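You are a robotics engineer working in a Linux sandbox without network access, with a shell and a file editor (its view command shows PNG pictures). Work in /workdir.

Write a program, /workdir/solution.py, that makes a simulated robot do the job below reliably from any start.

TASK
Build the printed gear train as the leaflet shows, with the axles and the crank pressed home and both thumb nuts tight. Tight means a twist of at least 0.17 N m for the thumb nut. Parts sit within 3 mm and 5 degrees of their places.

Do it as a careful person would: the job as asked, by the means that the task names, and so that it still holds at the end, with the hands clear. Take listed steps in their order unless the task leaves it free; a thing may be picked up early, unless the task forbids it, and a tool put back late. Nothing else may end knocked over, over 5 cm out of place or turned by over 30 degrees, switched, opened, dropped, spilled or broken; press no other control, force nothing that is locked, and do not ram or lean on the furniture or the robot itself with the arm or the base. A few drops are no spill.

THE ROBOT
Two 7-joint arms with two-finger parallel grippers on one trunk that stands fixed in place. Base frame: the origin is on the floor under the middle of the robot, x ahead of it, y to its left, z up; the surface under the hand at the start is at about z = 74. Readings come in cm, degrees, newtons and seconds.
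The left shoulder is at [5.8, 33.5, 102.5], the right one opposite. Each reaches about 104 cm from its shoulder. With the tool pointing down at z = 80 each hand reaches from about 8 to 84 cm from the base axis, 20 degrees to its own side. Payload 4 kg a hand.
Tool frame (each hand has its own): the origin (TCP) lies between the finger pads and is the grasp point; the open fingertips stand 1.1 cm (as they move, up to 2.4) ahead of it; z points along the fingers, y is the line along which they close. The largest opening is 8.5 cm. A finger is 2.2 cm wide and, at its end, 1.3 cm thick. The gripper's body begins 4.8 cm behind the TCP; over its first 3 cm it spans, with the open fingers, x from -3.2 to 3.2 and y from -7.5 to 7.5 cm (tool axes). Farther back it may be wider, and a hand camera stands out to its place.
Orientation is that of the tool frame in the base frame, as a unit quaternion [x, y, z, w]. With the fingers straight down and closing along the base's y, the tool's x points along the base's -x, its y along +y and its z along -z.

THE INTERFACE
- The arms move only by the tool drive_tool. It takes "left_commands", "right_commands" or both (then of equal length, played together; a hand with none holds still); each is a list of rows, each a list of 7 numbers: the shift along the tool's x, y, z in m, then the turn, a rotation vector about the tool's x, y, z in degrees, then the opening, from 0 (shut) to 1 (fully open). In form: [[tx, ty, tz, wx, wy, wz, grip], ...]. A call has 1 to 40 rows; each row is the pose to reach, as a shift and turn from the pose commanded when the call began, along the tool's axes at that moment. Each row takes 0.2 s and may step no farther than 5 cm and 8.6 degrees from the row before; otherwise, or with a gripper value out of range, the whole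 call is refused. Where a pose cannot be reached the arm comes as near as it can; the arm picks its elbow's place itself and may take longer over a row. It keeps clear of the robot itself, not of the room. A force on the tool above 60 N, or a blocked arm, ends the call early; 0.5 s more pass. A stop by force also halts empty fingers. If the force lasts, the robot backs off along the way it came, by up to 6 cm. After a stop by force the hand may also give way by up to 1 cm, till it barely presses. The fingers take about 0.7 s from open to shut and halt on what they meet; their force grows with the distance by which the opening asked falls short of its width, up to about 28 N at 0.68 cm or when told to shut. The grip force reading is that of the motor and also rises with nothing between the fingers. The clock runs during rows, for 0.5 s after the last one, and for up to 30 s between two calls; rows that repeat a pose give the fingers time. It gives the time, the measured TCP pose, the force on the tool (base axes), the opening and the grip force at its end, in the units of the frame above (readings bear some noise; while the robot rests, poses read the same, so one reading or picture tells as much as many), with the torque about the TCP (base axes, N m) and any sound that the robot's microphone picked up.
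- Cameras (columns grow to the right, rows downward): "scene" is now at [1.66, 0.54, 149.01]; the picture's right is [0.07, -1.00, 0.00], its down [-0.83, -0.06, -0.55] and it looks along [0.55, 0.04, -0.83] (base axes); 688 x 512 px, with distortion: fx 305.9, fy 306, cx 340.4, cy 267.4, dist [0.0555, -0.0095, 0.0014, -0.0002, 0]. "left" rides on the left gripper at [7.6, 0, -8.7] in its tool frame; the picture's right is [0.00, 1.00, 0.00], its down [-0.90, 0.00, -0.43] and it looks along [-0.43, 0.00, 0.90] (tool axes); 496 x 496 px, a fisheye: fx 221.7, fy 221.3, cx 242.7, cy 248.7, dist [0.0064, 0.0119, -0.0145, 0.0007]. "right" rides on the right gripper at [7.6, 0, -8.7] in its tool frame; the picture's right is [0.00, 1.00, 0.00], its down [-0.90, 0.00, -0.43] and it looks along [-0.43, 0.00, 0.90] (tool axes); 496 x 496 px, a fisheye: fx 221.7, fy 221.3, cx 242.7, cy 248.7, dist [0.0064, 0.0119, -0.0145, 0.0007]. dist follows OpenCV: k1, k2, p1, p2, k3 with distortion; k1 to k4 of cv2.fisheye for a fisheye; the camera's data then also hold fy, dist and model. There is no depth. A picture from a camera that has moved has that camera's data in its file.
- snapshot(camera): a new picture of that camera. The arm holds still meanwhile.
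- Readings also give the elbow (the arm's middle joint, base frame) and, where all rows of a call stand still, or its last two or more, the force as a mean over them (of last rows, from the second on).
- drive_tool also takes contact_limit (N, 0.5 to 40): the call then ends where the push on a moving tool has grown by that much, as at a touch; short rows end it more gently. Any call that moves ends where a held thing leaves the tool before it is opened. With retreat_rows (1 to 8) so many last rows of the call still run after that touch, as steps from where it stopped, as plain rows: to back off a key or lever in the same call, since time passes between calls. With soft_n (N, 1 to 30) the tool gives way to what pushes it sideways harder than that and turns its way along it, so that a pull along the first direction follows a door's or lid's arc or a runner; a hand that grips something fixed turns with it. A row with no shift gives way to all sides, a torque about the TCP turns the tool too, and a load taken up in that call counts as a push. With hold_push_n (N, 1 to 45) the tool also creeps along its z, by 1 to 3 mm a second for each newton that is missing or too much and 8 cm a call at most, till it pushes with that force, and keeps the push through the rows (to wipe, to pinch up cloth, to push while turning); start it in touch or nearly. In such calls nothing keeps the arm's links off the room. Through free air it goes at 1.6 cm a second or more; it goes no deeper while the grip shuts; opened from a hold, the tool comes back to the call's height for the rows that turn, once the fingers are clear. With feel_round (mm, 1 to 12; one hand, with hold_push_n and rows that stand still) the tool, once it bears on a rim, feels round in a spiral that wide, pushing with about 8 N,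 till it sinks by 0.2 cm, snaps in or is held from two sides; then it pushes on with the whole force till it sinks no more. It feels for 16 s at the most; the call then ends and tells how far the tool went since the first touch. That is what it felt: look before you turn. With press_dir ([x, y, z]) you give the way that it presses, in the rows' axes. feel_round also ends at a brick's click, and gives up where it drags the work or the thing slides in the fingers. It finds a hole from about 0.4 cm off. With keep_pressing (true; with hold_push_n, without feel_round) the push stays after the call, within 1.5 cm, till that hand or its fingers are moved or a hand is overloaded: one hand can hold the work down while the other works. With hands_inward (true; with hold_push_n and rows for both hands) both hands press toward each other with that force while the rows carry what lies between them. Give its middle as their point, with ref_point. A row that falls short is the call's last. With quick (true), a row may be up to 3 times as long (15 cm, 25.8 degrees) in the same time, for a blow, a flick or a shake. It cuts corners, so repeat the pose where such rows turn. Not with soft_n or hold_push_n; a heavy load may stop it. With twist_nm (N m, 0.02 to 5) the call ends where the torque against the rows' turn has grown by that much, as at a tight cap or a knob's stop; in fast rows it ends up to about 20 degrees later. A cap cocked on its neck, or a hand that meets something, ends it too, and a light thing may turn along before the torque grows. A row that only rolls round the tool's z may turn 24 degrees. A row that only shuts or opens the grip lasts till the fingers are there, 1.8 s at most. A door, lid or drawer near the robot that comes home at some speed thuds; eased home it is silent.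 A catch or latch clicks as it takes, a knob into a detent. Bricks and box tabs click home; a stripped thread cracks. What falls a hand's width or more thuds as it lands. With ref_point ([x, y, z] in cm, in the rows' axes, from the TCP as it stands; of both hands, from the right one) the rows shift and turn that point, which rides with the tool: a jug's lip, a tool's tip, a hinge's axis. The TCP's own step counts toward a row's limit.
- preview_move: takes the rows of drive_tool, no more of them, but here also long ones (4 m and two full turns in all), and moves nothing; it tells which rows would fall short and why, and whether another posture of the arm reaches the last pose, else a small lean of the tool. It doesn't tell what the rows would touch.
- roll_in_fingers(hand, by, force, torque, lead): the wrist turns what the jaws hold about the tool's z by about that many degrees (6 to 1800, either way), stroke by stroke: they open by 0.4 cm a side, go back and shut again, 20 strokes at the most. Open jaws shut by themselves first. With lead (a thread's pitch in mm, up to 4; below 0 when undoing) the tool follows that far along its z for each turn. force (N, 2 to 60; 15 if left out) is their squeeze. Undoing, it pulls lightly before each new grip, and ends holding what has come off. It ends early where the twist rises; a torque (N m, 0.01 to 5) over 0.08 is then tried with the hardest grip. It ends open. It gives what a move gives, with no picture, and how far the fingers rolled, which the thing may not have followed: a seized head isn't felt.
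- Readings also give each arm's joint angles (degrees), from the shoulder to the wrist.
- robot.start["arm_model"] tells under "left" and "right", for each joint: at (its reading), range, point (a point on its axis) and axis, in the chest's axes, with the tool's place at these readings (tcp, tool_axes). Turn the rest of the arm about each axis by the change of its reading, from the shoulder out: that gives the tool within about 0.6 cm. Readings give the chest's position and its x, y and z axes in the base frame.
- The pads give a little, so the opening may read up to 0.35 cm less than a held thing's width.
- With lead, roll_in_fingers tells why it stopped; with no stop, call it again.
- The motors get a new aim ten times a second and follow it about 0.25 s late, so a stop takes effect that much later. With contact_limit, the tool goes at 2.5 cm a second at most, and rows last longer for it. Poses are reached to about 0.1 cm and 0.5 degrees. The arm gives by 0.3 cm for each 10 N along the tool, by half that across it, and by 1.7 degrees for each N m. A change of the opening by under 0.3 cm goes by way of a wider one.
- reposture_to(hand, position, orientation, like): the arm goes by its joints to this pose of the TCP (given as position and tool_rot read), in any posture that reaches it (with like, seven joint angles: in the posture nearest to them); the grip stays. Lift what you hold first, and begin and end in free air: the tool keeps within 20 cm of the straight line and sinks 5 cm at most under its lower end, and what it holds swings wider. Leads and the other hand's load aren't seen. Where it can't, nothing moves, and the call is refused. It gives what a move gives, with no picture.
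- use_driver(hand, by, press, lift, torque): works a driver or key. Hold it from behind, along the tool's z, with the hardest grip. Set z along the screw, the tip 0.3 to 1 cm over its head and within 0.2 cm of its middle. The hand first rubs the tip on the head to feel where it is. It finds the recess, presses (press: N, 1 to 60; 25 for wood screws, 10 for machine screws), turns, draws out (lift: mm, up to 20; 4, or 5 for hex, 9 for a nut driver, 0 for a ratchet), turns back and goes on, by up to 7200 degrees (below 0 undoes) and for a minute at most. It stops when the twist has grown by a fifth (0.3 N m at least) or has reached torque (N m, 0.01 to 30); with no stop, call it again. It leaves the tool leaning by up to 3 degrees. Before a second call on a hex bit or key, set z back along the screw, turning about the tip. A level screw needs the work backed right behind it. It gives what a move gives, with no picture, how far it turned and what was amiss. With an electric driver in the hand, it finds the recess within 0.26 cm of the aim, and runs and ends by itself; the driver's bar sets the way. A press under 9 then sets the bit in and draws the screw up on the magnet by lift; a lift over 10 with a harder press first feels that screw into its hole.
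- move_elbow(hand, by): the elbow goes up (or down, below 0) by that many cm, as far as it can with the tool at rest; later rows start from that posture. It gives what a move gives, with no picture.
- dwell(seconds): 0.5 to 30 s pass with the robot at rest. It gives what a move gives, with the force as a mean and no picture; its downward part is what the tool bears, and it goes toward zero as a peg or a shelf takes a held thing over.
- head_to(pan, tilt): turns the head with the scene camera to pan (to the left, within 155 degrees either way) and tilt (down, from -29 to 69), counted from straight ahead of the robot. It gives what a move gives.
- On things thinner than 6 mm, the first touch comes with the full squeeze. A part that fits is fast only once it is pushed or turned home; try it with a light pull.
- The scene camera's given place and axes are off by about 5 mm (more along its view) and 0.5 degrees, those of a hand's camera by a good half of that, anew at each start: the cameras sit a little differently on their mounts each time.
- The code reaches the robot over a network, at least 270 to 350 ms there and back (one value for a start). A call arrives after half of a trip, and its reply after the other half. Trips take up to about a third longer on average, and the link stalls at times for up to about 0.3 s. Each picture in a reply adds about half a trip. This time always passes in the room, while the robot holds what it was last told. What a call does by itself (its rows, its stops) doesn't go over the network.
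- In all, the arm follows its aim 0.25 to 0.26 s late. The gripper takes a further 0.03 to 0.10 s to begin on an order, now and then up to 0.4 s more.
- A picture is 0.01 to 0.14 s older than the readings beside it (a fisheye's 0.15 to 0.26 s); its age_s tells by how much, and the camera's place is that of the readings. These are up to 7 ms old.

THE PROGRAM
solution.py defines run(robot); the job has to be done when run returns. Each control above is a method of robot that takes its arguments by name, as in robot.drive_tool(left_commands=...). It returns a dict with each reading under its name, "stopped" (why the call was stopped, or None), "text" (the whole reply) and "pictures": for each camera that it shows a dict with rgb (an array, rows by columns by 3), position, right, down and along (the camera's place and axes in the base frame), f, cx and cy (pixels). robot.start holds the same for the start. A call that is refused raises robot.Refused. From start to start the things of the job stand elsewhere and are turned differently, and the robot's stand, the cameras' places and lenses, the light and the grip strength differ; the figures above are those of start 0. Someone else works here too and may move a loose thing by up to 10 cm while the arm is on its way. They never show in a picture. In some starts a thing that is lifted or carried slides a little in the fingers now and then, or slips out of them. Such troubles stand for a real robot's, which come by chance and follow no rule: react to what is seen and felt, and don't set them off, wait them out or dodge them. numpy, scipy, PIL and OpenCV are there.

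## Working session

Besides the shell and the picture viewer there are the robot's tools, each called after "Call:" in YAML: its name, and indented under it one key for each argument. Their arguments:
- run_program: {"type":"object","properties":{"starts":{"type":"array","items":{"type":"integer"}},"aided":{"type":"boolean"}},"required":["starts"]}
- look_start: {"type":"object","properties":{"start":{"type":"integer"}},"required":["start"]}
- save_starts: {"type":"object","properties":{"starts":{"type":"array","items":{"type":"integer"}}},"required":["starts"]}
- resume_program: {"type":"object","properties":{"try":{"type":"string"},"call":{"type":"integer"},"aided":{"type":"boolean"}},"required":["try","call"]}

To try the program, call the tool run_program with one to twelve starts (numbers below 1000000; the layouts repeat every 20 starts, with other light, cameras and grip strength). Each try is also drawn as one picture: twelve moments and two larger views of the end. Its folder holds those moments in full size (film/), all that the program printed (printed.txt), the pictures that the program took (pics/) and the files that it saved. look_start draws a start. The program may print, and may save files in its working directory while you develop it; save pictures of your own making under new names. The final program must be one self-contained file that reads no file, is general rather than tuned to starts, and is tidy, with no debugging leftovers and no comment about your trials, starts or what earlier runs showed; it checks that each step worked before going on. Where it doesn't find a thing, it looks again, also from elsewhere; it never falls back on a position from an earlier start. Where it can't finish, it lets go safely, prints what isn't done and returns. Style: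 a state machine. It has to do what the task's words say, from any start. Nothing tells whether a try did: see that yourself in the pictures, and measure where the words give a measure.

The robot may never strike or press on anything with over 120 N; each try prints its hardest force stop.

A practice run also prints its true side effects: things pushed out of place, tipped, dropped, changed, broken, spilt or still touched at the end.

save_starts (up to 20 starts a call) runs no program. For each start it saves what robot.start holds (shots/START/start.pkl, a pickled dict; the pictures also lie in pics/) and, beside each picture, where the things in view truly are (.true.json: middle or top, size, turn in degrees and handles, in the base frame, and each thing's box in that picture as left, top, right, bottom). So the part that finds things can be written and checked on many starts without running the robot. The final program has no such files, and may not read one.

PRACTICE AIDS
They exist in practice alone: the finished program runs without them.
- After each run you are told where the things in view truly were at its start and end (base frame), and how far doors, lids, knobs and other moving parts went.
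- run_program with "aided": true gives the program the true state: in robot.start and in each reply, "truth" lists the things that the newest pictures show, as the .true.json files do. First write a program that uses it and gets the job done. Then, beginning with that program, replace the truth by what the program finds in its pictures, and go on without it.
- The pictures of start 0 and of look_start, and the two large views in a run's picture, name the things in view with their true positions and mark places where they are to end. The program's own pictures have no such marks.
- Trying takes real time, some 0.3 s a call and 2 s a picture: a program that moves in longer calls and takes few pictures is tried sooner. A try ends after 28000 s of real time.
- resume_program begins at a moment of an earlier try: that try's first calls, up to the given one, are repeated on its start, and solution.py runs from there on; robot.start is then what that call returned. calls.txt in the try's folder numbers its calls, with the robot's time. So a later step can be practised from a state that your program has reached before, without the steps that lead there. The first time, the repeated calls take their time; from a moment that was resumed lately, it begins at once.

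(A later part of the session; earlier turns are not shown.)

```bash
cd /workdir; cat src/40_bench.py
```

```text
def slab(x0, x1, y0, y1, height):
    return box((x0, y0, 0), (x1, y1, height), (7, 2, 2))


class Bench:
    """What is known of the things on the table."""

    BASE = [slab(-13.7, 13.7, -4.2, 4.2, 1.0), slab(-13.2, 13.2, -3.0, 3.0, PLATE),
            *(rod(0.3, 0, STUD_TOP, x) for x in STUD_X)]
    RACK = [slab(-16.7, 16.7, -7.5, 1.9, 0.5), slab(-14.8, 3.2, -6.3, -3.9, 1.5),
            *(rod(radius, 0, 1.9, x) - [0, 5, 0] for x, radius in ((5.0, 0.3), (9.0, 0.3), (13.3, 0.7)))]
    RACK_HOLES = [(x, -5.1, 0.5) for x in (-13.0, -9.4, -5.8, -2.2, 1.4)]
    BASE_RIM = Rim(26.4, 6.0, PLATE, [(x, 0.39) for x in AXLE_X])
    RACK_RIM = Rim(33.4, 9.4, 0.5, [])
    BRIDGE_RIM = Rim(26.2, 2.2, 0.8, [(AXLE_X[0], 0.74), *((x, 0.43) for x in AXLE_X[1:]), *((x, 0.34) for x in STUD_X)])
    LEAFLET_RIM = Rim(42.5, 29.7, 0.0, [])
    LEAFLET_FACE = Pose((0, -1, 0), Rot.from_euler("x", 61, degrees=True)) * Pose((0, 14.85, 0))
    LEAFLET = [box((x, y - 1.3, 1.8 * y), (x + 7.2, y - 0.1, 1.8 * (y + 1.2)))
               for x in np.arange(-21.6, 21, 7.2) for y in np.arange(0, 14, 1.2)]
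    LEANS = {"spacer": [(90, 0)], "pillar": [(90, 0)], "nut": [(90, 0)], "pinion": [(98, 0)],
             "gear": [(180, 0), (141, 0), (90, 0)], "crank": [(28, 0), (90, 82), (90, -82), (153, 180)]}

    def __init__(self):
        self.parts = parts_in_order()
        self.grid = Grid(0.3, (12.0, -63.0), (90.0, 63.0))
        self.base = self.rack = None
        self.leaflet, self.dismissed = [], []
        self.clutter = np.zeros(self.grid.shape, np.float32)
        self.bare = np.zeros(self.grid.shape, bool)

    def of_kind(self, kind):
        return [part for part in self.parts if part.kind == kind]

    def where(self, part):
        return self.base * part.seat if part.fitted or part.entered else part.pose

    def solids(self, but=None):
        """All known things as convex solids in the base frame."""
        things = [(self.base, self.BASE), (self.rack, self.RACK)]
        things += [(self.where(part), part.solids) for part in self.parts if part is not but]
        return [pose(solid) for pose, solids in things if pose is not None for solid in solids]

    def assembly(self):
        return [self.where(part)(solid) for part in self.parts if part.fitted for solid in part.solids]

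    def find_base(self, views):
        """Looks for the white plate, or the bridge on it: anywhere at first, later only where it can have been pushed to."""
        bridge = self.of_kind("bridge")[0]
        within = self.base is None or np.linalg.norm(self.grid.xy - self.base.p[:2], axis=-1) < 12
        level, shade, width = (bridge.seat.p[2] + 0.8, bridge_paint, 2.2) if bridge.fitted else (PLATE, whiteness, 6.0)
        score, xy, yaw = self.grid.find_bar(self.grid.top_view(views, TABLE + level, shade), 26.3, width, within)
        if score < (0.2 if self.base is None else 0.08):
            raise Lost("the base is not in view")
        ends = [Pose(at(xy, TABLE), spin(yaw + turn)) for turn in (0, 180)]
        if self.base is None:
            red = self.grid.top_view(views, TABLE + PLATE, lambda colours: paint(colours, "red"))
            mark = box((-8.5, -2.8, 0), (-6.5, -1.2, 0), 7)
            return max(ends, key=lambda pose: red[self.grid.index(pose(mark))].sum())
        return min(ends, key=lambda pose: abs(wrap(pose.yaw - self.base.yaw)))

    def follow_base(self, views, guesses=()):
        """Measures anew where the base stands, for it slides easily: by the bridge once that is on, else by its plate."""
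        bridge = self.of_kind("bridge")[0]
        marks = [(self.BRIDGE_RIM, orangeness, bridge.seat, [])] * bridge.fitted
        for rim, shade, seat, hiding in marks + [(self.BASE_RIM, brightness, Pose((0, 0, 0)), self.assembly())]:
            showing = [view.without(hiding) for view in views]
            pose, agreeing = rim.fit(showing, self.base * seat, shade, [X, Y, YAW], (0.25, 0.12, 0.1), [0.06, 0.06, 0.2])
            for guess in (self.base, *guesses):
                moved, count = rim.fit(showing, guess * seat, shade, [X, Y, YAW], (1.0, 0.6, 0.3, 0.15, 0.1), [0.5, 0.5, 2.0])
                if count > 1.25 * agreeing + 5:
                    pose, agreeing = moved, count
            if agreeing >= 10:
                self.base = pose * seat.inverse()
                return
        raise Lost("the base is not where it was")

    def find_loose(self, views):
        """Finds the parts that are not fitted yet, and what else is on the table."""
        loose = [part for part in self.parts if not part.fitted and not part.entered]
        bridge = self.of_kind("bridge")[0]
        if bridge in loose:
            bridge.pose = self.find_bridge(views)
        self.follow_rack(views)
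        for axle, hole in zip(self.of_kind("axle"), self.RACK_HOLES):
            if axle in loose and not axle.handled:
                axle.pose = Pose(self.rack(hole))
        self.search([part for part in loose if part.kind in self.LEANS or part.kind == "axle" and part.handled], views)
        for kind in ("pillar", "nut"):
            self.share([part for part in loose if part.kind == kind and not part.handled])
        self.map_clutter(views)

    def follow_rack(self, views):
        """The rack is first found by the bridge that lies on it, and later by its own edges."""
        bridge, middle = self.of_kind("bridge")[0], Pose((0, -2.8, 0))
        if self.rack is None and bridge.pose is None:
            raise Lost("the rack is not in view")
        if self.rack is None:
            self.rack = Pose(at(bridge.pose.p, TABLE), spin(bridge.pose.yaw))
            return
        near = nearest_views(views, self.rack.p, 6)
        pose, agreeing = self.RACK_RIM.fit(near, self.rack * middle, orangeness, [X, Y, YAW], (2.0, 1.2, 0.6, 0.3, 0.15))
        if agreeing > 80:
            self.rack = pose * middle.inverse()

    def share(self, twins):
        """Of parts that are alike, each goes to the seat nearer to it."""
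        def length(poses):
            return sum(np.sum((pose.p - self.base(twin.seat.p)) ** 2) for twin, pose in zip(twins, poses))

        if all(twin.pose for twin in twins):
            for twin, pose in zip(twins, min(permutations([twin.pose for twin in twins]), key=length)):
                twin.pose = pose

    def find_bridge(self, views):
        """The bridge lies on its rack, unless it has fallen."""
        bridge, found = self.of_kind("bridge")[0], []
        for height in (1.5, 0.0, 4.0, 7.0) if bridge.handled else (1.5,):
            score, xy, yaw = self.grid.find_bar(self.grid.top_view(views, TABLE + height + 0.8, bridge_paint), 26.2, 2.2)
            found.append((score, Pose(at(xy, TABLE + height), spin(yaw))))
        score, pose = max(found, key=lambda bar: bar[0])
        return self.measure_bridge(nearest_views(views, pose.p, 6), pose) if score > 0.3 else None

    def measure_bridge(self, views, pose):
        """The bridge's pose, with the big hole at its proper end."""
        bridge, freedoms = self.of_kind("bridge")[0], [X, Y, Z, YAW]
        if bridge.handled:
            freedoms += [ROLL, PITCH]
            pose = fit_outline(views, bridge, pose, [X, Y, Z, YAW, np.r_[0, 0, 0, pose.r.apply([0, 1, 0])]], reach=2.0)[0]
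        pose, agreeing = self.BRIDGE_RIM.fit(views, pose, orangeness, freedoms, (0.8, 0.4, 0.2, 0.1), 3.0 + 7 * bridge.handled)
        if agreeing < 30:
            raise Lost("the bridge is not where it was")
        ends, hole = [pose, pose * Pose((0, 0, 0), spin(180))], circle(0.58, 0.8, AXLE_X[0])[None]

        def redness(end):
            return np.mean([view.sample(view.project(end(hole)))[..., 0] for view in views if view.sees(end(hole)).all()] or [1.0])

        return min(ends, key=redness)

    def in_hand(self, part, view, held):
        """How the part sits in the fingers, in which it may have slid."""
        if part.kind == "axle":
            return held
        x, y, z = view.tool.r.as_matrix().T
        if part.kind == "bridge":
            freedoms = [np.r_[x, 0, 0, 0], np.r_[y, 0, 0, 0], np.r_[0, 0, 0, y], np.r_[0, 0, 0, z]]
            return view.tool.inverse() * self.BRIDGE_RIM.fit([view], view.tool * held, orangeness, freedoms, (0.5, 0.25, 0.1), 1.0)[0]
        pose, overlaps = fit_outline([view], part, view.tool * held, [np.r_[x, 0, 0, 0]], reach=0.3)
        seen = view.tool.inverse() * pose
        return seen if overlaps[0] > 0.7 and np.linalg.norm(seen.p - held.p) > 0.15 else held

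    def is_seated(self, part, view):
        """Whether the picture shows the part on its post and down on its seat."""
        seat = self.base * part.seat
        if part.kind == "bridge":
            pose, agreeing = self.BRIDGE_RIM.fit([view], seat, orangeness, [X, Y, Z, YAW], (0.6, 0.3, 0.1))
            self.last_check = (pose.p[2] - seat.p[2], agreeing)
            return agreeing > 20 and abs(pose.p[2] - seat.p[2]) < 0.3
        posts = [self.base(rod(0.4, part.seat.p[2] + part.height, AXLE_TOP, x)) for x in AXLE_X]
        view = view.without(posts[1:] if part.entry == AXLE_TOP and part.kind != "pinion" else [])
        fits = [fit_outline([view], part, Pose(seat.p + UP * lift, seat.r), [Z], reach=0.4) for lift in (0, 1.5, 3.5)]
        pose, overlaps = max(fits, key=lambda fit: fit[1][0] - 0.02 * abs(fit[0].p[2] - seat.p[2]))
        self.last_check = (pose.p[2] - seat.p[2], overlaps[0])
        least, slack = (0.35, 1.6) if part.kind == "spacer" else (0.55, 0.5)
        return overlaps[0] > least and -max(slack, 0.9) < pose.p[2] - seat.p[2] < slack

    def unhidden(self, part, views, point):
        """The views without the fitted things that stand before this point or look like the part."""
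        fitted = [other for other in self.parts if other.fitted]
        posts = [(x, STUD_TOP) for x in STUD_X] + [(other.seat.p[0], AXLE_TOP) for other in fitted if other.kind == "axle"]
        things = [(self.base(rod(0.3, z - 0.6, z, x)), "steel") for x, top in posts for z in np.arange(top, PLATE, -0.6)]
        things += [(self.where(other)(solid), other.colour) for other in fitted if other.kind != "axle" for solid in other.solids]
        return [view.without([solid for solid, colour in things if colour == part.colour
                              or np.linalg.norm(solid.mean(0) - view.origin) < np.linalg.norm(point - view.origin) - 1.1])
                for view in views]

    def examine(self, part, views, point):
        """Like match, but next to a known thing the part may also rest on it and lean in any way."""
        def fitted(pose, freedoms, reach=0.5):
            pose, overlaps = fit_outline(views, part, pose, freedoms, reach=reach)
            return pose, float(np.mean(overlaps))

        views, support = self.unhidden(part, views, point), self.support(part)
        resting, overlap = self.match(part, views, point)
        if not support[self.grid.footprint(point + circle(part.radius))].any():
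            return resting, overlap
        point = fitted(Pose(point - part.middle), [X, Y, Z], 1.5)[0](part.middle)
        starts = [Pose(point - turn.apply(part.middle), turn) for turn in all_turns(part)]
        patches = [Patch(view, part.colour, point + box(-np.ones(3), np.ones(3)) * part.radius, 0.5) for view in views]
        starts.sort(key=lambda pose: -sum(patch.overlap(part.painted, pose) for patch in patches))
        fits = [fitted(pose, [X, Y, Z, ROLL, PITCH, YAW], 0.7) for pose in [resting] + starts[:3 if part.round else 8]]
        free, best = max(fits, key=lambda fit: fit[1])
        free = self.right_way_up(part, views, free)
        if free.tilt < 12:
            upright = fitted(Pose(free.p, spin(free.yaw)), [X, Y, Z] + [YAW] * (not part.round), 0.3)
            free, best = upright if upright[1] > best - 0.02 else (free, best)
        points = free(part.points)
        lowest = points[:, 2].min() - TABLE
        borne = lowest > -0.45 and (points[:, 2] - TABLE - support[self.grid.index(points)]).min() < 0.6
        flat = self.grid.footprint(resting(part.points))
        possible = (self.heights(part)[flat] > 0).mean() < 0.3 and (part.reversible or resting.axis @ free.axis > -0.5)
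        if not borne or (possible and overlap > best - 0.03 + 0.1 * min(lowest, 0)):
            return resting, overlap
        return Pose(free.p - 0.5 * min(lowest, 0) * UP, free.r), best

    @staticmethod
    def right_way_up(part, views, pose):
        """Settles what the outline leaves open. A gear's upper side bears a pointer or a small wheel; the other is plain."""
        if part.kind != "gear":
            return pose * Pose(2 * part.middle, OVER) if part.reversible and pose.tilt > 90 else pose
        rings, vote = np.array([circle(radius, 0.4, 0, 60) for radius in (1.15, 1.4, 1.65)]), 0.0
        for view in views:
            toward = view.origin - pose.p
            front = pose.axis @ toward / np.linalg.norm(toward)
            points = pose(rings + 0.4 * np.sign(front) * UP)
            shades = brightness(view.sample(view.project(points)))[view.sees(points)]
            if len(shades) > 90:
                low, middle, high = np.percentile(shades, [3, 50, 97])
                vote += front * abs(front) * np.clip((high - low) / middle - 0.35, -0.2, 0.2)
        return pose if vote >= 0 else pose * Pose(0.8 * UP, OVER)

    def match(self, part, views, xy, reach=0.8):
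        """The resting pose near xy that explains the pictures best, and how well."""
        def fitted(rotations, freedoms):
            poses = [part.resting(xy, rotation) for rotation in rotations]
            if len(poses) > 1:
                patches = [Patch(view, part.colour, np.vstack([pose(part.points) for pose in poses]), 0.5) for view in views]
                poses.sort(key=lambda pose: -sum(patch.overlap(part.painted, pose) for patch in patches))
            fits = [fit_outline(views, part, pose, freedoms, reach=reach) for pose in poses[:2]]
            return max(((pose, float(np.mean(overlaps))) for pose, overlaps in fits), key=lambda fit: fit[1])

        turns = [spin(yaw) for yaw in range(0, 360, 30)]
        best = fitted(turns[:1], [X, Y]) if part.round else fitted(turns, [X, Y, YAW])
        xy = best[0](part.middle)
        for lean in self.LEANS[part.kind] if 0.25 < best[1] < 0.88 else []:
            other = fitted([turn * Rot.from_euler("YZ", lean, degrees=True) for turn in turns], [X, Y, YAW])
            best = other if other[1] > best[1] + 0.04 else best
        return best

    def search(self, parts, views):
        """Gives each of the parts the blob of its colour that matches it best, or no pose at all."""
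        found, matches = {}, []
        table = blurred((self.grid.top_view(views, TABLE, brightness) > 0.5).astype(np.float32), 7) > 0.3
        for part in parts:
            shape = (part.kind, part.colour, part.handled)
            if shape not in found:
                found[shape] = self.candidates(part, views)
            matches += [(score - self.doubt(part, pose(part.middle)), part, pose) for pose, score in found[shape]
                        if score > 0.48 and table[self.grid.index(pose(part.middle))]]
        for part in parts:
            part.pose = None
        for score, part, pose in sorted(matches, key=lambda match: -match[0]):
            taken = [self.where(other)(other.middle) for other in self.parts
                     if other.colour == part.colour and other.pose and not other.fitted]
            if part.pose is None and all(np.linalg.norm((pose(part.middle) - point)[:2]) > 1.3 for point in taken):
                part.pose, part.score = pose, score

    def candidates(self, part, views):
        """Poses and overlaps for the blobs of a part's colour. One that has been handled may have fallen onto something."""
        grid, found = self.grid, []
        if part.kind == "axle":
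            wide = part.pose is None or any(kind == "axle" for kind, _ in self.dismissed)
            offsets = [0] + list(circle(14, count=4)) * wide
            return [match for offset in offsets for match in self.stray_axles(part, views, part.trail[0] + offset, 11)]
        alike = [self.where(other)(solid) for other in self.parts if other.fitted and other.colour == part.colour for solid in other.solids]
        views = [view.without(alike) for view in views]
        paints = [paint(view.balanced(), part.colour) for view in views]
        support = self.support(part)
        for height in (0.6, 2.4, 4.2, 6.0, 7.5) if part.handled else (0.6,):
            level = grid.level(TABLE + height)
            seen = [view.sees(level) for view in views]
            votes = sum(view.sample(view.project(level), image) * s for view, image, s in zip(views, paints, seen))
            for xy in grid.spots((votes / np.maximum(sum(seen), 1)).astype(np.float32), max(1.0, float(part.points[0, 0]))):
                point = at(xy, TABLE + height)
                showing = nearest_views(views, point, 4 if part.handled else 3)
                if showing and (height < 1 or support[grid.index(point)] > height - 2.5):
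                    near = part.handled and (part.pose is None or np.linalg.norm(xy - part.trail[0][:2]) < 15)
                    found += [self.examine(part, showing, point)] if near else [self.match(part, showing, point)] * (height < 1)
        return found

    def stray_axles(self, part, views, point, reach):
        """Poses and scores for an axle that has fallen near this point: it may lie, lean or stand."""
        def floor(points):
            return TABLE + heights[self.grid.index(points)]

        def on_floor(feet):
            return np.abs(floor(feet[..., None, :] + circle(0.5, count=8)) - feet[..., None, 2]).min(-1) < 0.1

        others = [self.where(other)(other.points) for other in self.of_kind("axle") if other is not part and self.where(other)]
        posts = others + [self.base(rod(0.3, PLATE, STUD_TOP, x)) for x in STUD_X]
        views = [view.without(posts) for view in nearest_views(views, point, 8)]
        if not views:
            return []
        heights, holes, shafts, found = self.heights(part), self.rack(self.RACK_HOLES), Shafts(views, point), []
        xy = Grid(0.35, point[:2] - reach, point[:2] + reach).xy.reshape(-1, 2)
        for score, ends in shafts.search(np.column_stack([xy, floor(xy) + 0.4])):
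            line = np.linspace(*sorted(ends, key=lambda end: end[2]), 25)
            lowest, run = floor(line) + 0.4, np.linalg.norm((line - line[0])[:, :2], axis=1) + 1e-6
            under = np.where(lowest < line[:, 2] + 0.25, lowest, TABLE + 0.4)
            start = under[1:3].min() if under[1:3].min() > line[0, 2] - 0.6 else line[0, 2] - 0.1
            resting = np.column_stack([line[:, :2], start + run * max(0.0, ((under - start) / run)[10:].max())])
            propped = abs(resting[-1, 2] - line[-1, 2]) < 1.4 and abs(resting[12, 2] - line[12, 2]) < 0.6
            if (line[:, 2] - lowest).min() < 0.7 and (line[:, 2] - lowest)[2:-2].min() > -0.6:
                foot, tip = (resting if propped else line)[[0, -1]]
                found.append((Pose(foot, swing(UP, tip - foot)), score / (1.4 if propped else 2)))
        for level in TABLE + np.array([0.0, 0.5, 1.0, 1.5, PLATE]):
            for top, contrast in axle_tops(views, at(point, level + part.height), reach, 0.3):
                foot = at(top, level)
                if on_floor(foot) or np.linalg.norm(holes - foot, axis=1).min() < 0.45:
                    found.append((Pose(foot), 1.2 * contrast))
            feet = Grid(0.2, point[:2] - reach, point[:2] + reach).level(level).reshape(-1, 3)
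            scores = shafts.score(shafts.sharp, feet, feet + part.height * UP) * on_floor(feet)
            found.append((Pose(feet[scores.argmax()]), scores.max() / 1.2))
        return found

    def doubt(self, part, point):
        """What speaks against a thing at this point being the part: its distance, and earlier closer looks."""
        dismissals = sum(kind == part.kind and np.linalg.norm(place[:2] - point[:2]) < 1.5 for kind, place in self.dismissed)
        distance = np.linalg.norm(point - self.base.p)
        return 0.002 * distance + 0.01 * max(0.0, distance - 45) + 0.2 * dismissals

    def odd_cells(self, views, known):
        """The cells in which the pictures show neither bare table nor one of the known solids."""
        odd = self.grid.top_view([view.without(known) for view in views], TABLE + 0.3, oddness) > 0.5
        odd = cv2.morphologyEx(odd.astype(np.uint8), cv2.MORPH_OPEN, np.ones((2, 2), np.uint8))
        return cv2.morphologyEx(odd, cv2.MORPH_CLOSE, disc(11))

    def find_leaflet(self, views):
        """The leaflet stands behind the rack and leans back. It is found by its lower edge; returns its solids."""
        behind = (np.abs(self.grid.xy - self.rack.p[:2] - [13, 0]) < [10, 30]).all(-1)
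        odd = self.odd_cells(views, self.solids()).astype(np.float32)
        score, xy, yaw = self.grid.find_bar(odd, 42.6, 3.0, behind, front_only=True)
        if score < 0.4:
            return []
        face = Pose(at(xy, TABLE), spin(yaw)) * self.LEAFLET_FACE
        face = self.LEAFLET_RIM.fit(views, face, brightness, [X, Y, YAW], (3.0, 2.0, 1.2, 0.6, 0.3), 10.0)[0]
        return [(face * self.LEAFLET_FACE.inverse())(solid) for solid in self.LEAFLET]

    def map_clutter(self, views):
        """Whatever is neither bare table nor a known thing is taken to be the higher the wider it is."""
        self.leaflet = self.leaflet or self.find_leaflet(views)
        odd = self.odd_cells(views, self.solids() + self.leaflet)
        pieces = cv2.connectedComponents(odd)[1]
        floor = np.isin(pieces, pieces[0]) & (odd > 0) & (self.grid.xy[..., 0] < self.base.p[0])
        width = cv2.distanceTransform(odd, cv2.DIST_L2, 3) * self.grid.cell
        self.clutter = np.where((odd > 0) & ~floor, np.maximum(1.5, 2.2 * width), 0).astype(np.float32)
        for part in self.parts:
            if part.pose is not None and not part.fitted and part.kind != "bridge":
                own = self.grid.footprint(part.pose(part.points)).astype(np.uint8)
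                self.clutter[cv2.dilate(own, disc(11)) > 0] = 0
        self.bare = odd == 0

    def support(self, part):
        """How high the known things stand that the part could rest on, at or close to each cell."""
        return cv2.dilate(self.heights(part), np.ones((7, 7), np.uint8))

    def heights(self, part):
        """How high the base, the rack and the other parts stand above each cell of the table."""
        return self.grid.raised(np.zeros(self.grid.shape, np.float32), self.solids(part))


def all_turns(part):
    """Orientations spread over all the ways in which a part can lie."""
    rings = [(0, 1), (30, 6), (60, 10), (90, 12)] + [(120, 10), (150, 6), (180, 1)] * (not part.reversible)
    return [Rot.from_euler("ZYZ", [360 * i / count, tilt, roll], degrees=True)
            for tilt, count in rings for i in range(count) for roll in ([0] if part.round else range(0, 360, 45))]


def nearest_views(views, point, count=3):
    """The views that show a point from nearest and most steeply."""
    showing = [view for view in views if view.sees(point + box((-2, -2, 0), (2, 2, 3))).all()]
    return sorted(showing, key=lambda view: np.linalg.norm((view.origin - point) * [1, 1, 0.4]))[:count]
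```

```bash
cd /workdir; cat src/30_fit.py
```

```text
HUES = {"red": (-25, 13, 0.33), "orange": (15, 29.3, 0.4), "yellow": (41, 65, 0.42),
        "green": (85, 150, 0.27), "blue": (195, 238, 0.3), "purple": (245, 295, 0.27)}
X, Y, Z, ROLL, PITCH, YAW = np.eye(6)


def paint(colours, name):
    """How surely each pixel has the named colour, from 0 to 1."""
    hue, saturation, value = np.moveaxis(cv2.cvtColor(np.maximum(colours, 0), cv2.COLOR_RGB2HSV), -1, 0)
    if name == "black":
        lit = float(np.clip(np.percentile(value, 70), 0.65, 1.0))
        return np.clip((0.66 - value / lit) / 0.2, 0, 1) * (saturation * value < np.where(hue < 60, 0.2, 0.11))
    low, high, edge = HUES[name]
    not_wood = np.clip(4 * orangeness(colours) - 1.6, 0, 1) if name == "orange" else 1
    return np.clip(saturation / edge - 0.5, 0, 1) * ((hue - low) % 360 < high - low) * (value > 0.12) * not_wood


def blurred(image, sigma):
    return cv2.GaussianBlur(image, (0, 0), sigma)


def disc(size):
    return cv2.getStructuringElement(cv2.MORPH_ELLIPSE, (size, size))


def shifted(image, by):
    return cv2.warpAffine(image, np.column_stack([np.eye(2), by]), image.shape[1::-1])


class Patch:
    """The piece of a picture around a part, for comparing the part's outline with a model's."""

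    FINE = 4

    def __init__(self, view, colour, points, margin):
        self.view = view
        pixel = view.pixel_size(points.mean(0))
        uv, pad = view.project(points), margin / pixel + 3
        limit = view.valid.shape[::-1]
        self.corner = np.clip(uv.min(0) - pad, 0, np.subtract(limit, 2)).astype(int)
        end = np.clip(uv.max(0) + pad, self.corner + 2, limit).astype(int)
        window = np.s_[self.corner[1]:end[1], self.corner[0]:end[0]]
        self.valid = view.valid[window].astype(np.float32)
        self.seen = paint(view.balanced(window), colour).astype(np.float32) * self.valid
        contours = cv2.findContours((self.seen > 0.5).astype(np.uint8), cv2.RETR_EXTERNAL, cv2.CHAIN_APPROX_SIMPLE)[0]
        filled = cv2.drawContours(np.zeros(self.seen.shape, np.uint8), contours, -1, 1, -1)
        self.seen = np.maximum(self.seen, cv2.erode(filled, np.ones((3, 3), np.uint8)))
        self.blobs = cv2.connectedComponents(filled)[1]
        self.band = disc(2 * int(0.6 / pixel + 0.5) + 1)

    def draw(self, solids, pose):
        rows, columns = self.seen.shape
        canvas = np.zeros((rows * self.FINE, columns * self.FINE), np.uint8)
        for solid in solids:
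            uv = ((self.view.project(pose(solid)) - self.corner + 0.5) * self.FINE - 0.5) * 16
            cv2.fillConvexPoly(canvas, cv2.convexHull(np.round(uv).astype(np.int32)), 255, cv2.LINE_8, 4)
        return cv2.resize(canvas, (columns, rows), interpolation=cv2.INTER_AREA) * self.valid / 255

    def overlap(self, solids, pose):
        """Intersection over union of the model's outline and, close around it, the blobs that it touches."""
        model = self.draw(solids, pose) > 0.5
        seen = np.isin(self.blobs, np.setdiff1d(self.blobs[model], [0])) & (cv2.dilate(model * np.uint8(1), self.band) > 0)
        return float((model & seen).sum() / max((model | seen).sum(), 1))


def fit_outline(views, part, pose, freedoms, spread=None, reach=0.6):
    """Moves a part's model along the given freedoms till its outline matches the pictures.

    Returns the pose and the overlap in each view."""
    freedoms = np.array(freedoms, float)
    patches = [Patch(view, part.colour, pose(part.points), reach + 0.6) for view in views]
    pixel = np.mean([view.pixel_size(pose(part.middle)) for view in views])
    units = np.where(np.abs(freedoms[:, :3]).any(1), pixel, np.degrees(pixel / part.radius))
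    stiffness = (units / spread) ** 2 * 0.6 if spread is not None else np.zeros(len(units))
    x = np.zeros(len(units))

    def placed(values):
        return pose.nudged((values * units) @ freedoms, part.middle)

    def misfit(values, sigma):
        model = placed(values)
        return np.concatenate([blurred(p.draw(part.painted, model) - p.seen, sigma).ravel() for p in patches])

    sigma = max(1.0, 0.6 * reach / pixel)
    while True:
        for _ in range(3):
            error, probe = misfit(x, sigma), 0.5 * sigma
            slopes = np.array([misfit(x + probe * e, sigma) - misfit(x - probe * e, sigma)
                               for e in np.eye(len(x))]) / (2 * probe)
            normal = slopes @ slopes.T
            normal += np.diag(stiffness + 0.002 * normal.trace() / len(x) + 1e-6)
            step = np.clip(np.linalg.solve(normal, -slopes @ error - stiffness * x), -2 * sigma, 2 * sigma)
            x += step
            if np.abs(step).max() < 0.08 * sigma:
                break
        if sigma <= 1.0:
            return placed(x), [p.overlap(part.painted, placed(x)) for p in patches]
        sigma = max(1.0, sigma / 2)


class Rim:
    """Points on the edges of a flat face, with normals that point into the face."""

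    def __init__(self, length, width, z, holes):
        along, across = np.linspace(-0.47, 0.47, 36), np.linspace(-0.4, 0.4, 10)
        points, normals = [], []
        for s in (1, -1):
            points += [np.column_stack([along * length, 0 * along + s * width / 2, 0 * along + z]),
                       np.column_stack([0 * across + s * length / 2, across * width, 0 * across + z])]
            normals += [np.tile([0, -s, 0], (36, 1)), np.tile([-s, 0, 0], (10, 1))]
        self.outer = 92
        for x, radius in holes:
            points.append(circle(radius, z, x, 18))
            normals.append(circle(1.0, 0, 0, 18))
        self.points, self.normals = np.vstack(points), np.vstack(normals).astype(float)

    def measure(self, view, pose, shade, reach):
        """Where the picture shows these edges: which ones, their pixels and their normals in the picture."""
        points, normals = pose(self.points), pose.r.apply(self.normals)
        uv = view.project(points)
        tangent = view.project(points + 0.01 * np.cross(normals, pose.axis)) - uv
        n = tangent[:, ::-1] * [-1, 1] / np.linalg.norm(tangent, axis=1)[:, None]
        n *= np.sign(((view.project(points + 0.01 * normals) - uv) * n).sum(1))[:, None]
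        span = max(1.5, reach / view.pixel_size(pose.p)) + 2
        offsets = np.arange(-span, span + 0.01, 0.25)
        profiles = shade(view.sample(uv[:, None] + offsets[:, None] * n[:, None]))
        rise, offsets = gaussian_filter1d(profiles, 2.5, axis=1, order=1)[:, 7:-7] * 4, offsets[7:-7]
        peak = np.clip(rise.argmax(1), 1, len(offsets) - 2)
        before, top, after = (rise[np.arange(len(peak)), peak + d] for d in (-1, 0, 1))
        shift = offsets[peak] + 0.125 * (before - after) / np.minimum(before - 2 * top + after, -1e-6)
        sharp = ((view.origin - points) * normals).sum(1) > 0
        sharp[self.outer:] |= shade is brightness
        good = (top > before) & (top > after) & (top > 0.045) & sharp & view.sees(points)
        return good, (uv + shift[:, None] * n)[good], n[good]

    def misfit(self, view, pose, measured):
        good, uv, n = measured
        return ((view.project(pose(self.points[good])) - uv) * n).sum(1)

    def fit(self, views, pose, shade, freedoms, reaches, spread=3.0):
        """Returns the pose that matches the edges and how many edge points agree with it."""
        freedoms, x = np.array(freedoms, float), np.zeros(len(freedoms))
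        for reach in reaches:
            found = [self.measure(view, pose.nudged(x @ freedoms), shade, reach) for view in views]

            def residuals(values):
                moved = pose.nudged(values @ freedoms)
                return np.concatenate([self.misfit(v, moved, m) for v, m in zip(views, found)] + [0.3 * values / spread])

            result = least_squares(residuals, x, loss="cauchy", f_scale=max(0.3, 2 * reach), max_nfev=15)
            x = result.x
        return pose.nudged(x @ freedoms), int((np.abs(result.fun[:-len(x)]) < 0.6).sum())


def brightness(colours):
    return colours.mean(-1)


def orangeness(colours):
    return 1.6 * (colours[..., 0] - colours[..., 1])


def bridge_paint(colours):
    return paint(colours, "orange")


def whiteness(colours):
    return np.clip(colours.min(-1) - 0.55, 0, 0.75)


def oddness(colours):
    """1 where a picture shows something other than the bare table."""
    smooth = blurred(colours, 1.0)
    value = smooth.max(-1)
    slope = np.hypot(*np.gradient(np.log(value + 0.05)))
    return (value - smooth.min(-1) > 0.25 * value) | (value < 0.5) | (slope > 0.03)


def calibrate(hands, views, rim, base):
    """Finds how the cameras really sit on the hands from views of the base from all round.

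    Returns the base's pose and the share of edge points that agree with it."""
    x = np.concatenate([hand.mount for hand in hands] + [np.zeros(4)])
    spread = np.array(([0.4] * 3 + [0.5] * 3) * len(hands) + [3.0, 3.0, 0.15, 5.0])
    terms = [np.hstack([np.eye(3)[:, :2]] + [view.tool.r.as_matrix() * (view.hand is hand) for hand in hands])
             for view in views]
    offsets = np.concatenate([view.given[0] - view.tool(CAMERA_IN_TOOL) for view in views])
    bias = np.linalg.solve(sum(t.T @ t for t in terms) + 0.05 * np.eye(terms[0].shape[1]), np.vstack(terms).T @ offsets)
    for hand in hands:
        hand.bias = at(bias, 0)

    def settle(values):
        for view in views:
            view.remount(values[6 * hands.index(view.hand):][:6])
        return base.nudged(values[-4:] @ np.array([X, Y, Z, YAW]))

    for reach in (1.0, 0.6, 0.35, 0.2, 0.12):
        pose = settle(x)
        found = [rim.measure(view, pose, brightness, reach) for view in views]

        def residuals(values):
            moved = settle(values)
            return np.concatenate([rim.misfit(v, moved, m) for v, m in zip(views, found)] + [0.3 * values / spread])

        result = least_squares(residuals, x, loss="cauchy", f_scale=max(0.3, 2 * reach), max_nfev=15)
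        x = result.x
    for i, hand in enumerate(hands):
        hand.mount = x[6 * i:][:6]
    return settle(x), float(np.mean(np.abs(result.fun[:-len(x)]) < 0.6))


class Grid:
    """Square cells on a level above the table, for top views and for heights."""

    def __init__(self, cell, low, high):
        self.cell, self.low = cell, np.array(low, float)
        self.xy = np.stack(np.meshgrid(*(np.arange(a, b, cell) for a, b in zip(low, high)), indexing="ij"), -1)
        self.shape = self.xy.shape[:2]

    def level(self, z):
        return np.dstack([self.xy, np.full(self.shape, z)])

    def index(self, points):
        cells = np.round((np.asarray(points)[..., :2] - self.low) / self.cell).astype(int)
        return tuple(np.clip(cells[..., i], 0, self.shape[i] - 1) for i in (0, 1))

    def footprint(self, points):
        mask = np.zeros(self.shape, np.uint8)
        corners = np.round((points[:, :2] - self.low)[:, ::-1] / self.cell * 16).astype(np.int32)
        return cv2.fillConvexPoly(mask, cv2.convexHull(corners), 1, cv2.LINE_8, 4) > 0

    def raised(self, heights, solids):
        """Raises the heights to those of the solids that stand over the cells."""
        for solid in solids:
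            cells = self.footprint(solid)
            heights[cells] = np.maximum(heights[cells], solid[:, 2].max() - TABLE)
        return heights

    def top_view(self, views, z, shade):
        """A shade of the level z seen from above, each cell taken from the nearest camera that sees it."""
        points = self.level(z)
        image, nearest = np.zeros(self.shape, np.float32), np.full(self.shape, np.inf)
        for view in views:
            distance = np.where(view.sees(points), np.linalg.norm(points - view.origin, axis=-1), np.inf)
            better = distance < nearest
            image[better] = view.sample(view.project(points), shade(view.balanced()).astype(np.float32))[better]
            nearest[better] = distance[better]
        return image

    def spots(self, image, radius):
        """The places where the image has a spot of about this radius."""
        size = radius / self.cell
        response = blurred(image, 0.6 * size) - blurred(image, 1.3 * size)
        window = np.ones((2 * int(1.5 * size) + 1,) * 2, np.uint8)
        return self.xy[(response == cv2.dilate(response, window)) & (response > 0.17)]

    def find_bar(self, image, length, width, within=True, front_only=False):
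        """How much the best bright bar of this size with its middle in the given cells stands out, its place and its yaw."""
        half = int((length / 2 + 2) / self.cell)
        u, v = np.mgrid[-half:half + 1, -half:half + 1] * self.cell
        best = (-1.0, None, 0.0)

        def attempt(yaw):
            c, s = np.cos(np.radians(yaw)), np.sin(np.radians(yaw))
            outside = np.maximum(np.abs(c * u + s * v) - length / 2, np.abs(c * v - s * u) - width / 2)
            outside[(c * v - s * u > 0) & front_only] = np.inf
            inner, ring = (outside < 0) & (outside > -1.2), (outside > 0) & (outside < 0.9)
            kernel = (inner / inner.sum() - ring / ring.sum()).astype(np.float32)
            score = cv2.filter2D(image, -1, kernel, borderType=cv2.BORDER_CONSTANT) * within
            return float(score.max()), self.xy.reshape(-1, 2)[score.argmax()], yaw

        for yaws in (np.arange(-180, 0, 4.0), np.arange(-3, 3.1, 1.0)):
            best = max((attempt(best[2] + yaw) for yaw in yaws), key=lambda found: found[0])
        return best


def axle_tops(views, centre, reach, least=0.59):
    """The bright, dark-rimmed end faces of axles at the height of centre and within reach of it, nearest first,
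    each with its contrast."""
    grid = Grid(0.04, centre[:2] - reach - 0.6, centre[:2] + reach + 0.6)
    points, total, count = grid.level(centre[2]), 0.0, 0.0
    u, v = np.mgrid[-12:13, -12:13] * grid.cell
    r, sector = np.hypot(u, v), np.floor(np.arctan2(u, v) * 3 / np.pi) % 6
    masks = [r < 0.27] + [(r > 0.32) & (r < 0.42) & (sector == i) for i in range(6)]
    for view in views:
        image, seen = view.sample(view.project(points)).min(-1), view.sees(points)
        means = np.array([cv2.filter2D(image, -1, (mask / mask.sum()).astype(np.float32)) for mask in masks])
        contrast = means[0] - 0.5 * (means[1:].mean(0) + means[1:].max(0))
        total, count = total + seen * np.tanh(contrast / 0.25), count + seen
    score, distance = total / np.maximum(count, 0.7 * len(views)), np.linalg.norm(points - centre, axis=-1)
    peaks = (score == cv2.dilate(score, np.ones((21, 21), np.uint8))) & (score > least) & (distance < reach)
    return sorted(zip(points[peaks], score[peaks]), key=lambda top: np.linalg.norm(top[0] - centre))


class Shafts:
    """What pictures show of a steel axle that lies near a point: a bright streak, two edges and a glint at its raised end."""

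    LENGTH = 5.8
    ALONG = np.array([-0.2, -0.1, *np.linspace(0.05, 0.95, 9), 1.1, 1.2])
    WEIGHTS = np.where((ALONG > 0) & (ALONG < 1), 1 / 9, -0.15)

    def __init__(self, views, point):
        self.views, self.sharp = views, [self.evidence(view, 1 / view.pixel_size(point)) for view in views]
        self.rough = [np.array([cv2.dilate(image, np.ones((3, 3), np.uint8)) for image in maps]) for maps in self.sharp]

    @staticmethod
    def evidence(view, unit):
        """For each of twelve directions, how well a shaft fits each pixel, and last how well a glint does."""
        colours, maps = np.sqrt(blurred(view.balanced(), 0.6)), []
        grey = np.clip(2.7 - 10 * np.ptp(colours, axis=-1) / colours.max(-1).clip(0.1), 0, 1) * view.valid
        for angle in np.arange(12) * np.pi / 12:
            axes = unit * np.array([[np.cos(angle), -np.sin(angle)], [np.sin(angle), np.cos(angle)]])
            smooth = sum(shifted(colours, axes @ [along, 0]) for along in np.linspace(-0.3, 0.3, 5)) / 5
            a, b, middle, d, e = (shifted(smooth, axes @ [0, across]) for across in np.linspace(-0.55, 0.55, 5))
            streak = (middle - np.maximum(b, d)).min(-1)
            edges = np.minimum(np.abs(a - b).max(-1), np.abs(e - d).max(-1))
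            maps.append(grey * (np.clip(streak / 0.12, 0, 1) + np.clip(edges / 0.07, 0, 1)))
        around = np.max([shifted(colours[..., 2], unit * offset[:2]) for offset in circle(0.33, count=12)], axis=0)
        glint = cv2.dilate(grey * np.clip((colours[..., 2] - around) / 0.06, 0, 1), np.ones((3, 3), np.uint8))
        return np.array(maps + [glint], np.float32)

    def score(self, evidence, feet, tips, glint=0.4):
        """About 1 or more where there is an axle between these ends."""
        total, count, leaning = 0.0, 0.0, np.clip((tips - feet)[:, 2] / 2, 0, 1)
        for view, maps in zip(self.views, evidence):
            start = view.project(feet)
            span = view.project(tips) - start
            pixels = np.round(start[:, None] + self.ALONG[:, None] * span[:, None])
            u, v = np.clip(pixels, 0, np.subtract(view.valid.shape[::-1], 1)).astype(int).T
            direction = np.round(np.arctan2(span[:, 1], span[:, 0]) * 12 / np.pi).astype(int) % 12
            weight = np.clip(np.linalg.norm(span, axis=1) / 40, 0, 1) ** 2
            total += weight * (self.WEIGHTS @ maps[direction, v, u] + glint * leaning * maps[-1, v[-3], u[-3]])
            count += weight * view.valid[v[2:-2], u[2:-2]].mean(0)
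        return total / np.maximum(count + 0.5, 0.6 * len(self.views))

    def refined(self, foot, tip):
        """The best score near these ends, and the ends that have it."""
        ends, random = np.array([foot, tip]), np.random.default_rng(0)
        for spread in (0.3, 0.3, 0.2, 0.2, 0.12, 0.12, 0.08, 0.05):
            trials = ends + random.normal(0, spread, (400, 2, 3))
            halves = trials - trials.mean(1, keepdims=True)
            trials += halves * (0.5 * self.LENGTH / np.linalg.norm(halves, axis=-1, keepdims=True) - 1)
            scores = self.score(self.sharp, trials[:, 0], trials[:, 1], glint=0.0)
            ends = trials[np.argsort(-scores)[:16]].mean(0)
        return float(self.score(self.sharp, ends[:1], ends[1:])[0]), ends

    def search(self, feet):
        """Scores and ends of the likeliest axles that have their lower end at one of these points."""
        starts, found = [], []
        for slope, count in ((0, 48), (12, 48), (24, 44), (38, 36), (55, 24)):
            for yaw in np.arange(count) * 360 / count:
                tips = feet + Rot.from_euler("ZY", [yaw, -slope], degrees=True).apply([self.LENGTH, 0, 0])
                scores = self.score(self.rough, feet, tips)
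                starts += [(scores[i], feet[i], tips[i]) for i in np.argsort(-scores)[:3]]
        starts.sort(key=lambda start: -start[0])
        while starts and len(found) < 20:
            _, foot, tip = starts[0]
            found.append(self.refined(foot, tip))
            starts = [start for start in starts if np.abs([start[1] - foot, start[2] - tip]).max() > 0.9]
        return found
```

```bash
cd /workdir; cat t41.py; cat t34h.py; cat ed.py; ls runs | tail -15; cat lg.sh
```

```text
from t34h import *
run='023_start149'; c=[c for c in inspects(run) if c['t']<1170][-1]
V=[v for v in runviews(run,c['idx']) if v]; B,p=full_bench(run,1150,'pillar 2')
pose,ov=B.examine(p,V,c['pt']); p.pose=pose; print(pose(p.middle),pose.tilt,ov, 'crank',B.parts[-1].pose.p,B.parts[-1].pose.yaw,'rack',B.rack.p,B.rack.yaw)
pl=Planner(B,H,p); G=sorted(pl.grasps(pose),key=lambda g:g.cost)
for g in G[:14]:
    pts=g.tool(gripper_points(round(g.hold.width+NARROW_GAP,1)))
    print(g.hand.name,g.hold.width,round(g.hand.split(g.tool.r)[1]),round(g.pitch),round(180-g.tool.tilt),g.tool.p,round(g.cost,1),'strain',round(g.hand.strain(g.tool),1),[round(pl.overlap(h,pts),2) for h in(pl.known,pl.near,pl.wide)])
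ims=[overlay(v,p,pose,70,3) for v in V]
i,j=B.grid.index(pose.p); ims.append(cv2.resize(cv2.applyColorMap((np.maximum(pl.known,B.clutter)[i-30:i+30,j-30:j+30]*40).clip(0,255).astype(np.uint8)[::-1,::-1].copy(),cv2.COLORMAP_JET),(420,420),interpolation=0))
sheet(ims,3)
from t30 import *
st=pickle.load(open(sorted(glob.glob('shots/*/start.pkl'))[0],'rb')); H=[Hand(NS(start=st),n) for n in('left','right')]
def sub(f,a,b):
    f='/workdir/src/'+f; s=open(f).read(); assert s.count(a)==1,(f,a,s.count(a)); open(f,'w').write(s.replace(a,b))
def between(f,a,b,new):
    """replace from the start of marker a up to (not including) marker b"""
    f='/workdir/src/'+f; s=open(f).read(); assert s.count(a)==1,(a,s.count(a)); i=s.index(a); j=s.index(b,i+1) if b else len(s)
    open(f,'w').write(s[:i]+new+s[j:])
022_start135
022_start136
022_start138
023_start121
023_start124
023_start128
023_start130
023_start133
023_start134
023_start137
023_start139
023_start146
023_start149
023_start151
023_start171
#!/bin/bash
# lg.sh RUN [from-time] [to-time] [width]
d=$(ls -d runs/$1* | head -1)
sed -E "s/  +/ /g; s/\[ /[/g; s/ q \[[^]]*\]//; s/[a-z]* tool \(row[^)]*\): //; s/the force on the tool changed by as much as was asked[^[]*/TOUCH /; s/it sank and bears again[^[]*/SANK /; s/the (left|right) tool went since the first touch: //; s/'contact_limit'/cl/; s/'hold_push_n'/push/; s/'feel_round'/feel/" $d/log.txt | awk -v a=${2:-0} -v b=${3:-99999} '($1+0)>=a && ($1+0)<=b' | cut -c1-${4:-260}
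```

```bash
cd /workdir; time python3 t41.py; ./lg.sh 023_start149 1100 2000 200 | grep -E "TROUBLE|grasp|found|== (inspect|pick|set_down|offer)" | head -70
```

```text
[49.05  0.64 74.8 ] 90.0 0.8593978631895901 crank [48.56 -4.64 74.  ] 97.39226388552383 rack [59.28 -1.48 74.  ] -89.13672250006722
left 3.8 80 90 0 [49.11  1.03 76.46] 31.1 strain 0.0 [1.2, 1.2, 1.2]
left 3.8 80 90 0 [49.05  0.64 76.46] 31.1 strain 0.0 [1.2, 1.2, 1.2]
left 3.8 80 90 0 [48.98  0.24 76.46] 31.1 strain 0.0 [1.2, 1.2, 1.4]
left 3.8 86 90 0 [49.1   1.43 76.46] 31.2 strain 0.1 [1.2, 1.2, 1.2]
left 3.8 86 90 0 [49.07  1.03 76.46] 31.2 strain 0.1 [1.2, 1.2, 1.2]
left 3.8 92 0 0 [49.02  1.44 76.46] 31.2 strain 0.1 [1.2, 1.2, 1.2]
right 3.8 -82 90 0 [48.93  1.43 76.46] 31.3 strain 0.1 [1.2, 1.2, 1.2]
left 3.8 98 -90 0 [48.93  1.43 76.46] 31.3 strain 0.2 [1.2, 1.2, 1.2]
right 3.8 -88 79 0 [49.02  1.44 76.46] 31.3 strain 0.2 [1.2, 1.2, 1.2]
right 3.8 -94 -90 0 [49.07  1.03 76.46] 31.3 strain 0.2 [1.2, 1.2, 1.2]
right 3.8 -100 -90 0 [48.98  0.24 76.46] 31.3 strain 0.2 [1.2, 1.2, 1.4]
right 3.8 -94 -90 0 [49.1   1.43 76.46] 31.4 strain 0.3 [1.2, 1.2, 1.2]
right 3.8 -100 -90 0 [49.05  0.64 76.46] 31.4 strain 0.3 [1.2, 1.2, 1.2]
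left 3.8 86 90 0 [49.05  0.64 76.46] 31.4 strain 0.1 [1.2, 1.2, 1.4]
1109.6 found [60.71 -28.17 75.9 ] 0.0 0.0 true None
1109.6 == pick pillar 1
1123.0 grasp right (1.6, 1.5, 0.0, 90.0, True) 0 True 1.2
1123.0 == offer pillar 1
1151.7 == inspect pillar 2
1168.4 found [49.05 0.63 74.8 ] 90.0 2.4 true None
1168.4 == pick pillar 2
1178.0 !! TROUBLE Lost the fingers met something beside the pillar 2
1178.0 grasp left (3.8, 0.0, 0.0, 90.0, False) 90 False 39.1
1260.0 == inspect pillar 2
1276.7 found [49.11 0.67 74.8 ] 90.0 0.6 true None
1276.7 == pick pillar 2
1286.5 !! TROUBLE Lost the fingers met something beside the pillar 2
1286.5 grasp right (3.8, 0.0, 0.0, 90.0, False) 90 False 39.3
1371.3 == inspect pillar 2
1388.4 found [49.03 0.62 74.8 ] 90.0 3.6 true None
1388.4 == pick pillar 2
1396.8 !! TROUBLE Lost the fingers met something beside the pillar 2
1396.8 grasp left (3.8, 0.0, 0.0, 90.0, False) -90 False 40.9
1459.0 == inspect pillar 2
1491.5 found [49.04 0.62 74.8 ] 90.0 2.4 true None
1491.5 == pick pillar 2
1510.4 !! TROUBLE Lost the fingers met something beside the pillar 2
1510.4 grasp right (3.8, 0.0, 0.0, 90.0, False) -90 False 41.1
1594.0 == inspect pillar 2
1611.2 found [49.04 0.62 74.8 ] 90.0 1.2 true None
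1611.2 == pick pillar 2
1619.8 !! TROUBLE Lost the fingers met something beside the pillar 2
1619.8 grasp left (3.8, 0.0, 0.0, 90.0, False) -90 False 41.2
1679.0 == inspect pillar 2
1718.0 found [49.04 0.63 74.8 ] 90.0 3.6 true None
1718.0 == pick pillar 2
1727.9 !! TROUBLE Lost the fingers met something beside the pillar 2
1727.9 grasp left (3.8, 0.0, 0.0, 90.0, False) 90 False 42.1
1810.8 == inspect pillar 2
1827.2 found [49.09 0.68 74.8 ] 90.0 0.6 true None
1827.2 == pick pillar 2
1837.1 !! TROUBLE Lost the fingers met something beside the pillar 2
1837.1 grasp right (3.8, 0.0, 0.0, 90.0, False) 90 False 42.3
1895.4 == inspect pillar 2
1927.8 found [49.03 0.68 74.8 ] 90.0 0.6 true None
1927.8 == pick pillar 2
1939.6 grasp right (3.8, 0.0, 0.0, 90.0, False) 45 False 39.4
1939.6 == set_down pillar 2
1984.7 == inspect pillar 2
real	0m39.017s
user	0m39.211s
sys	0m1.093s
```

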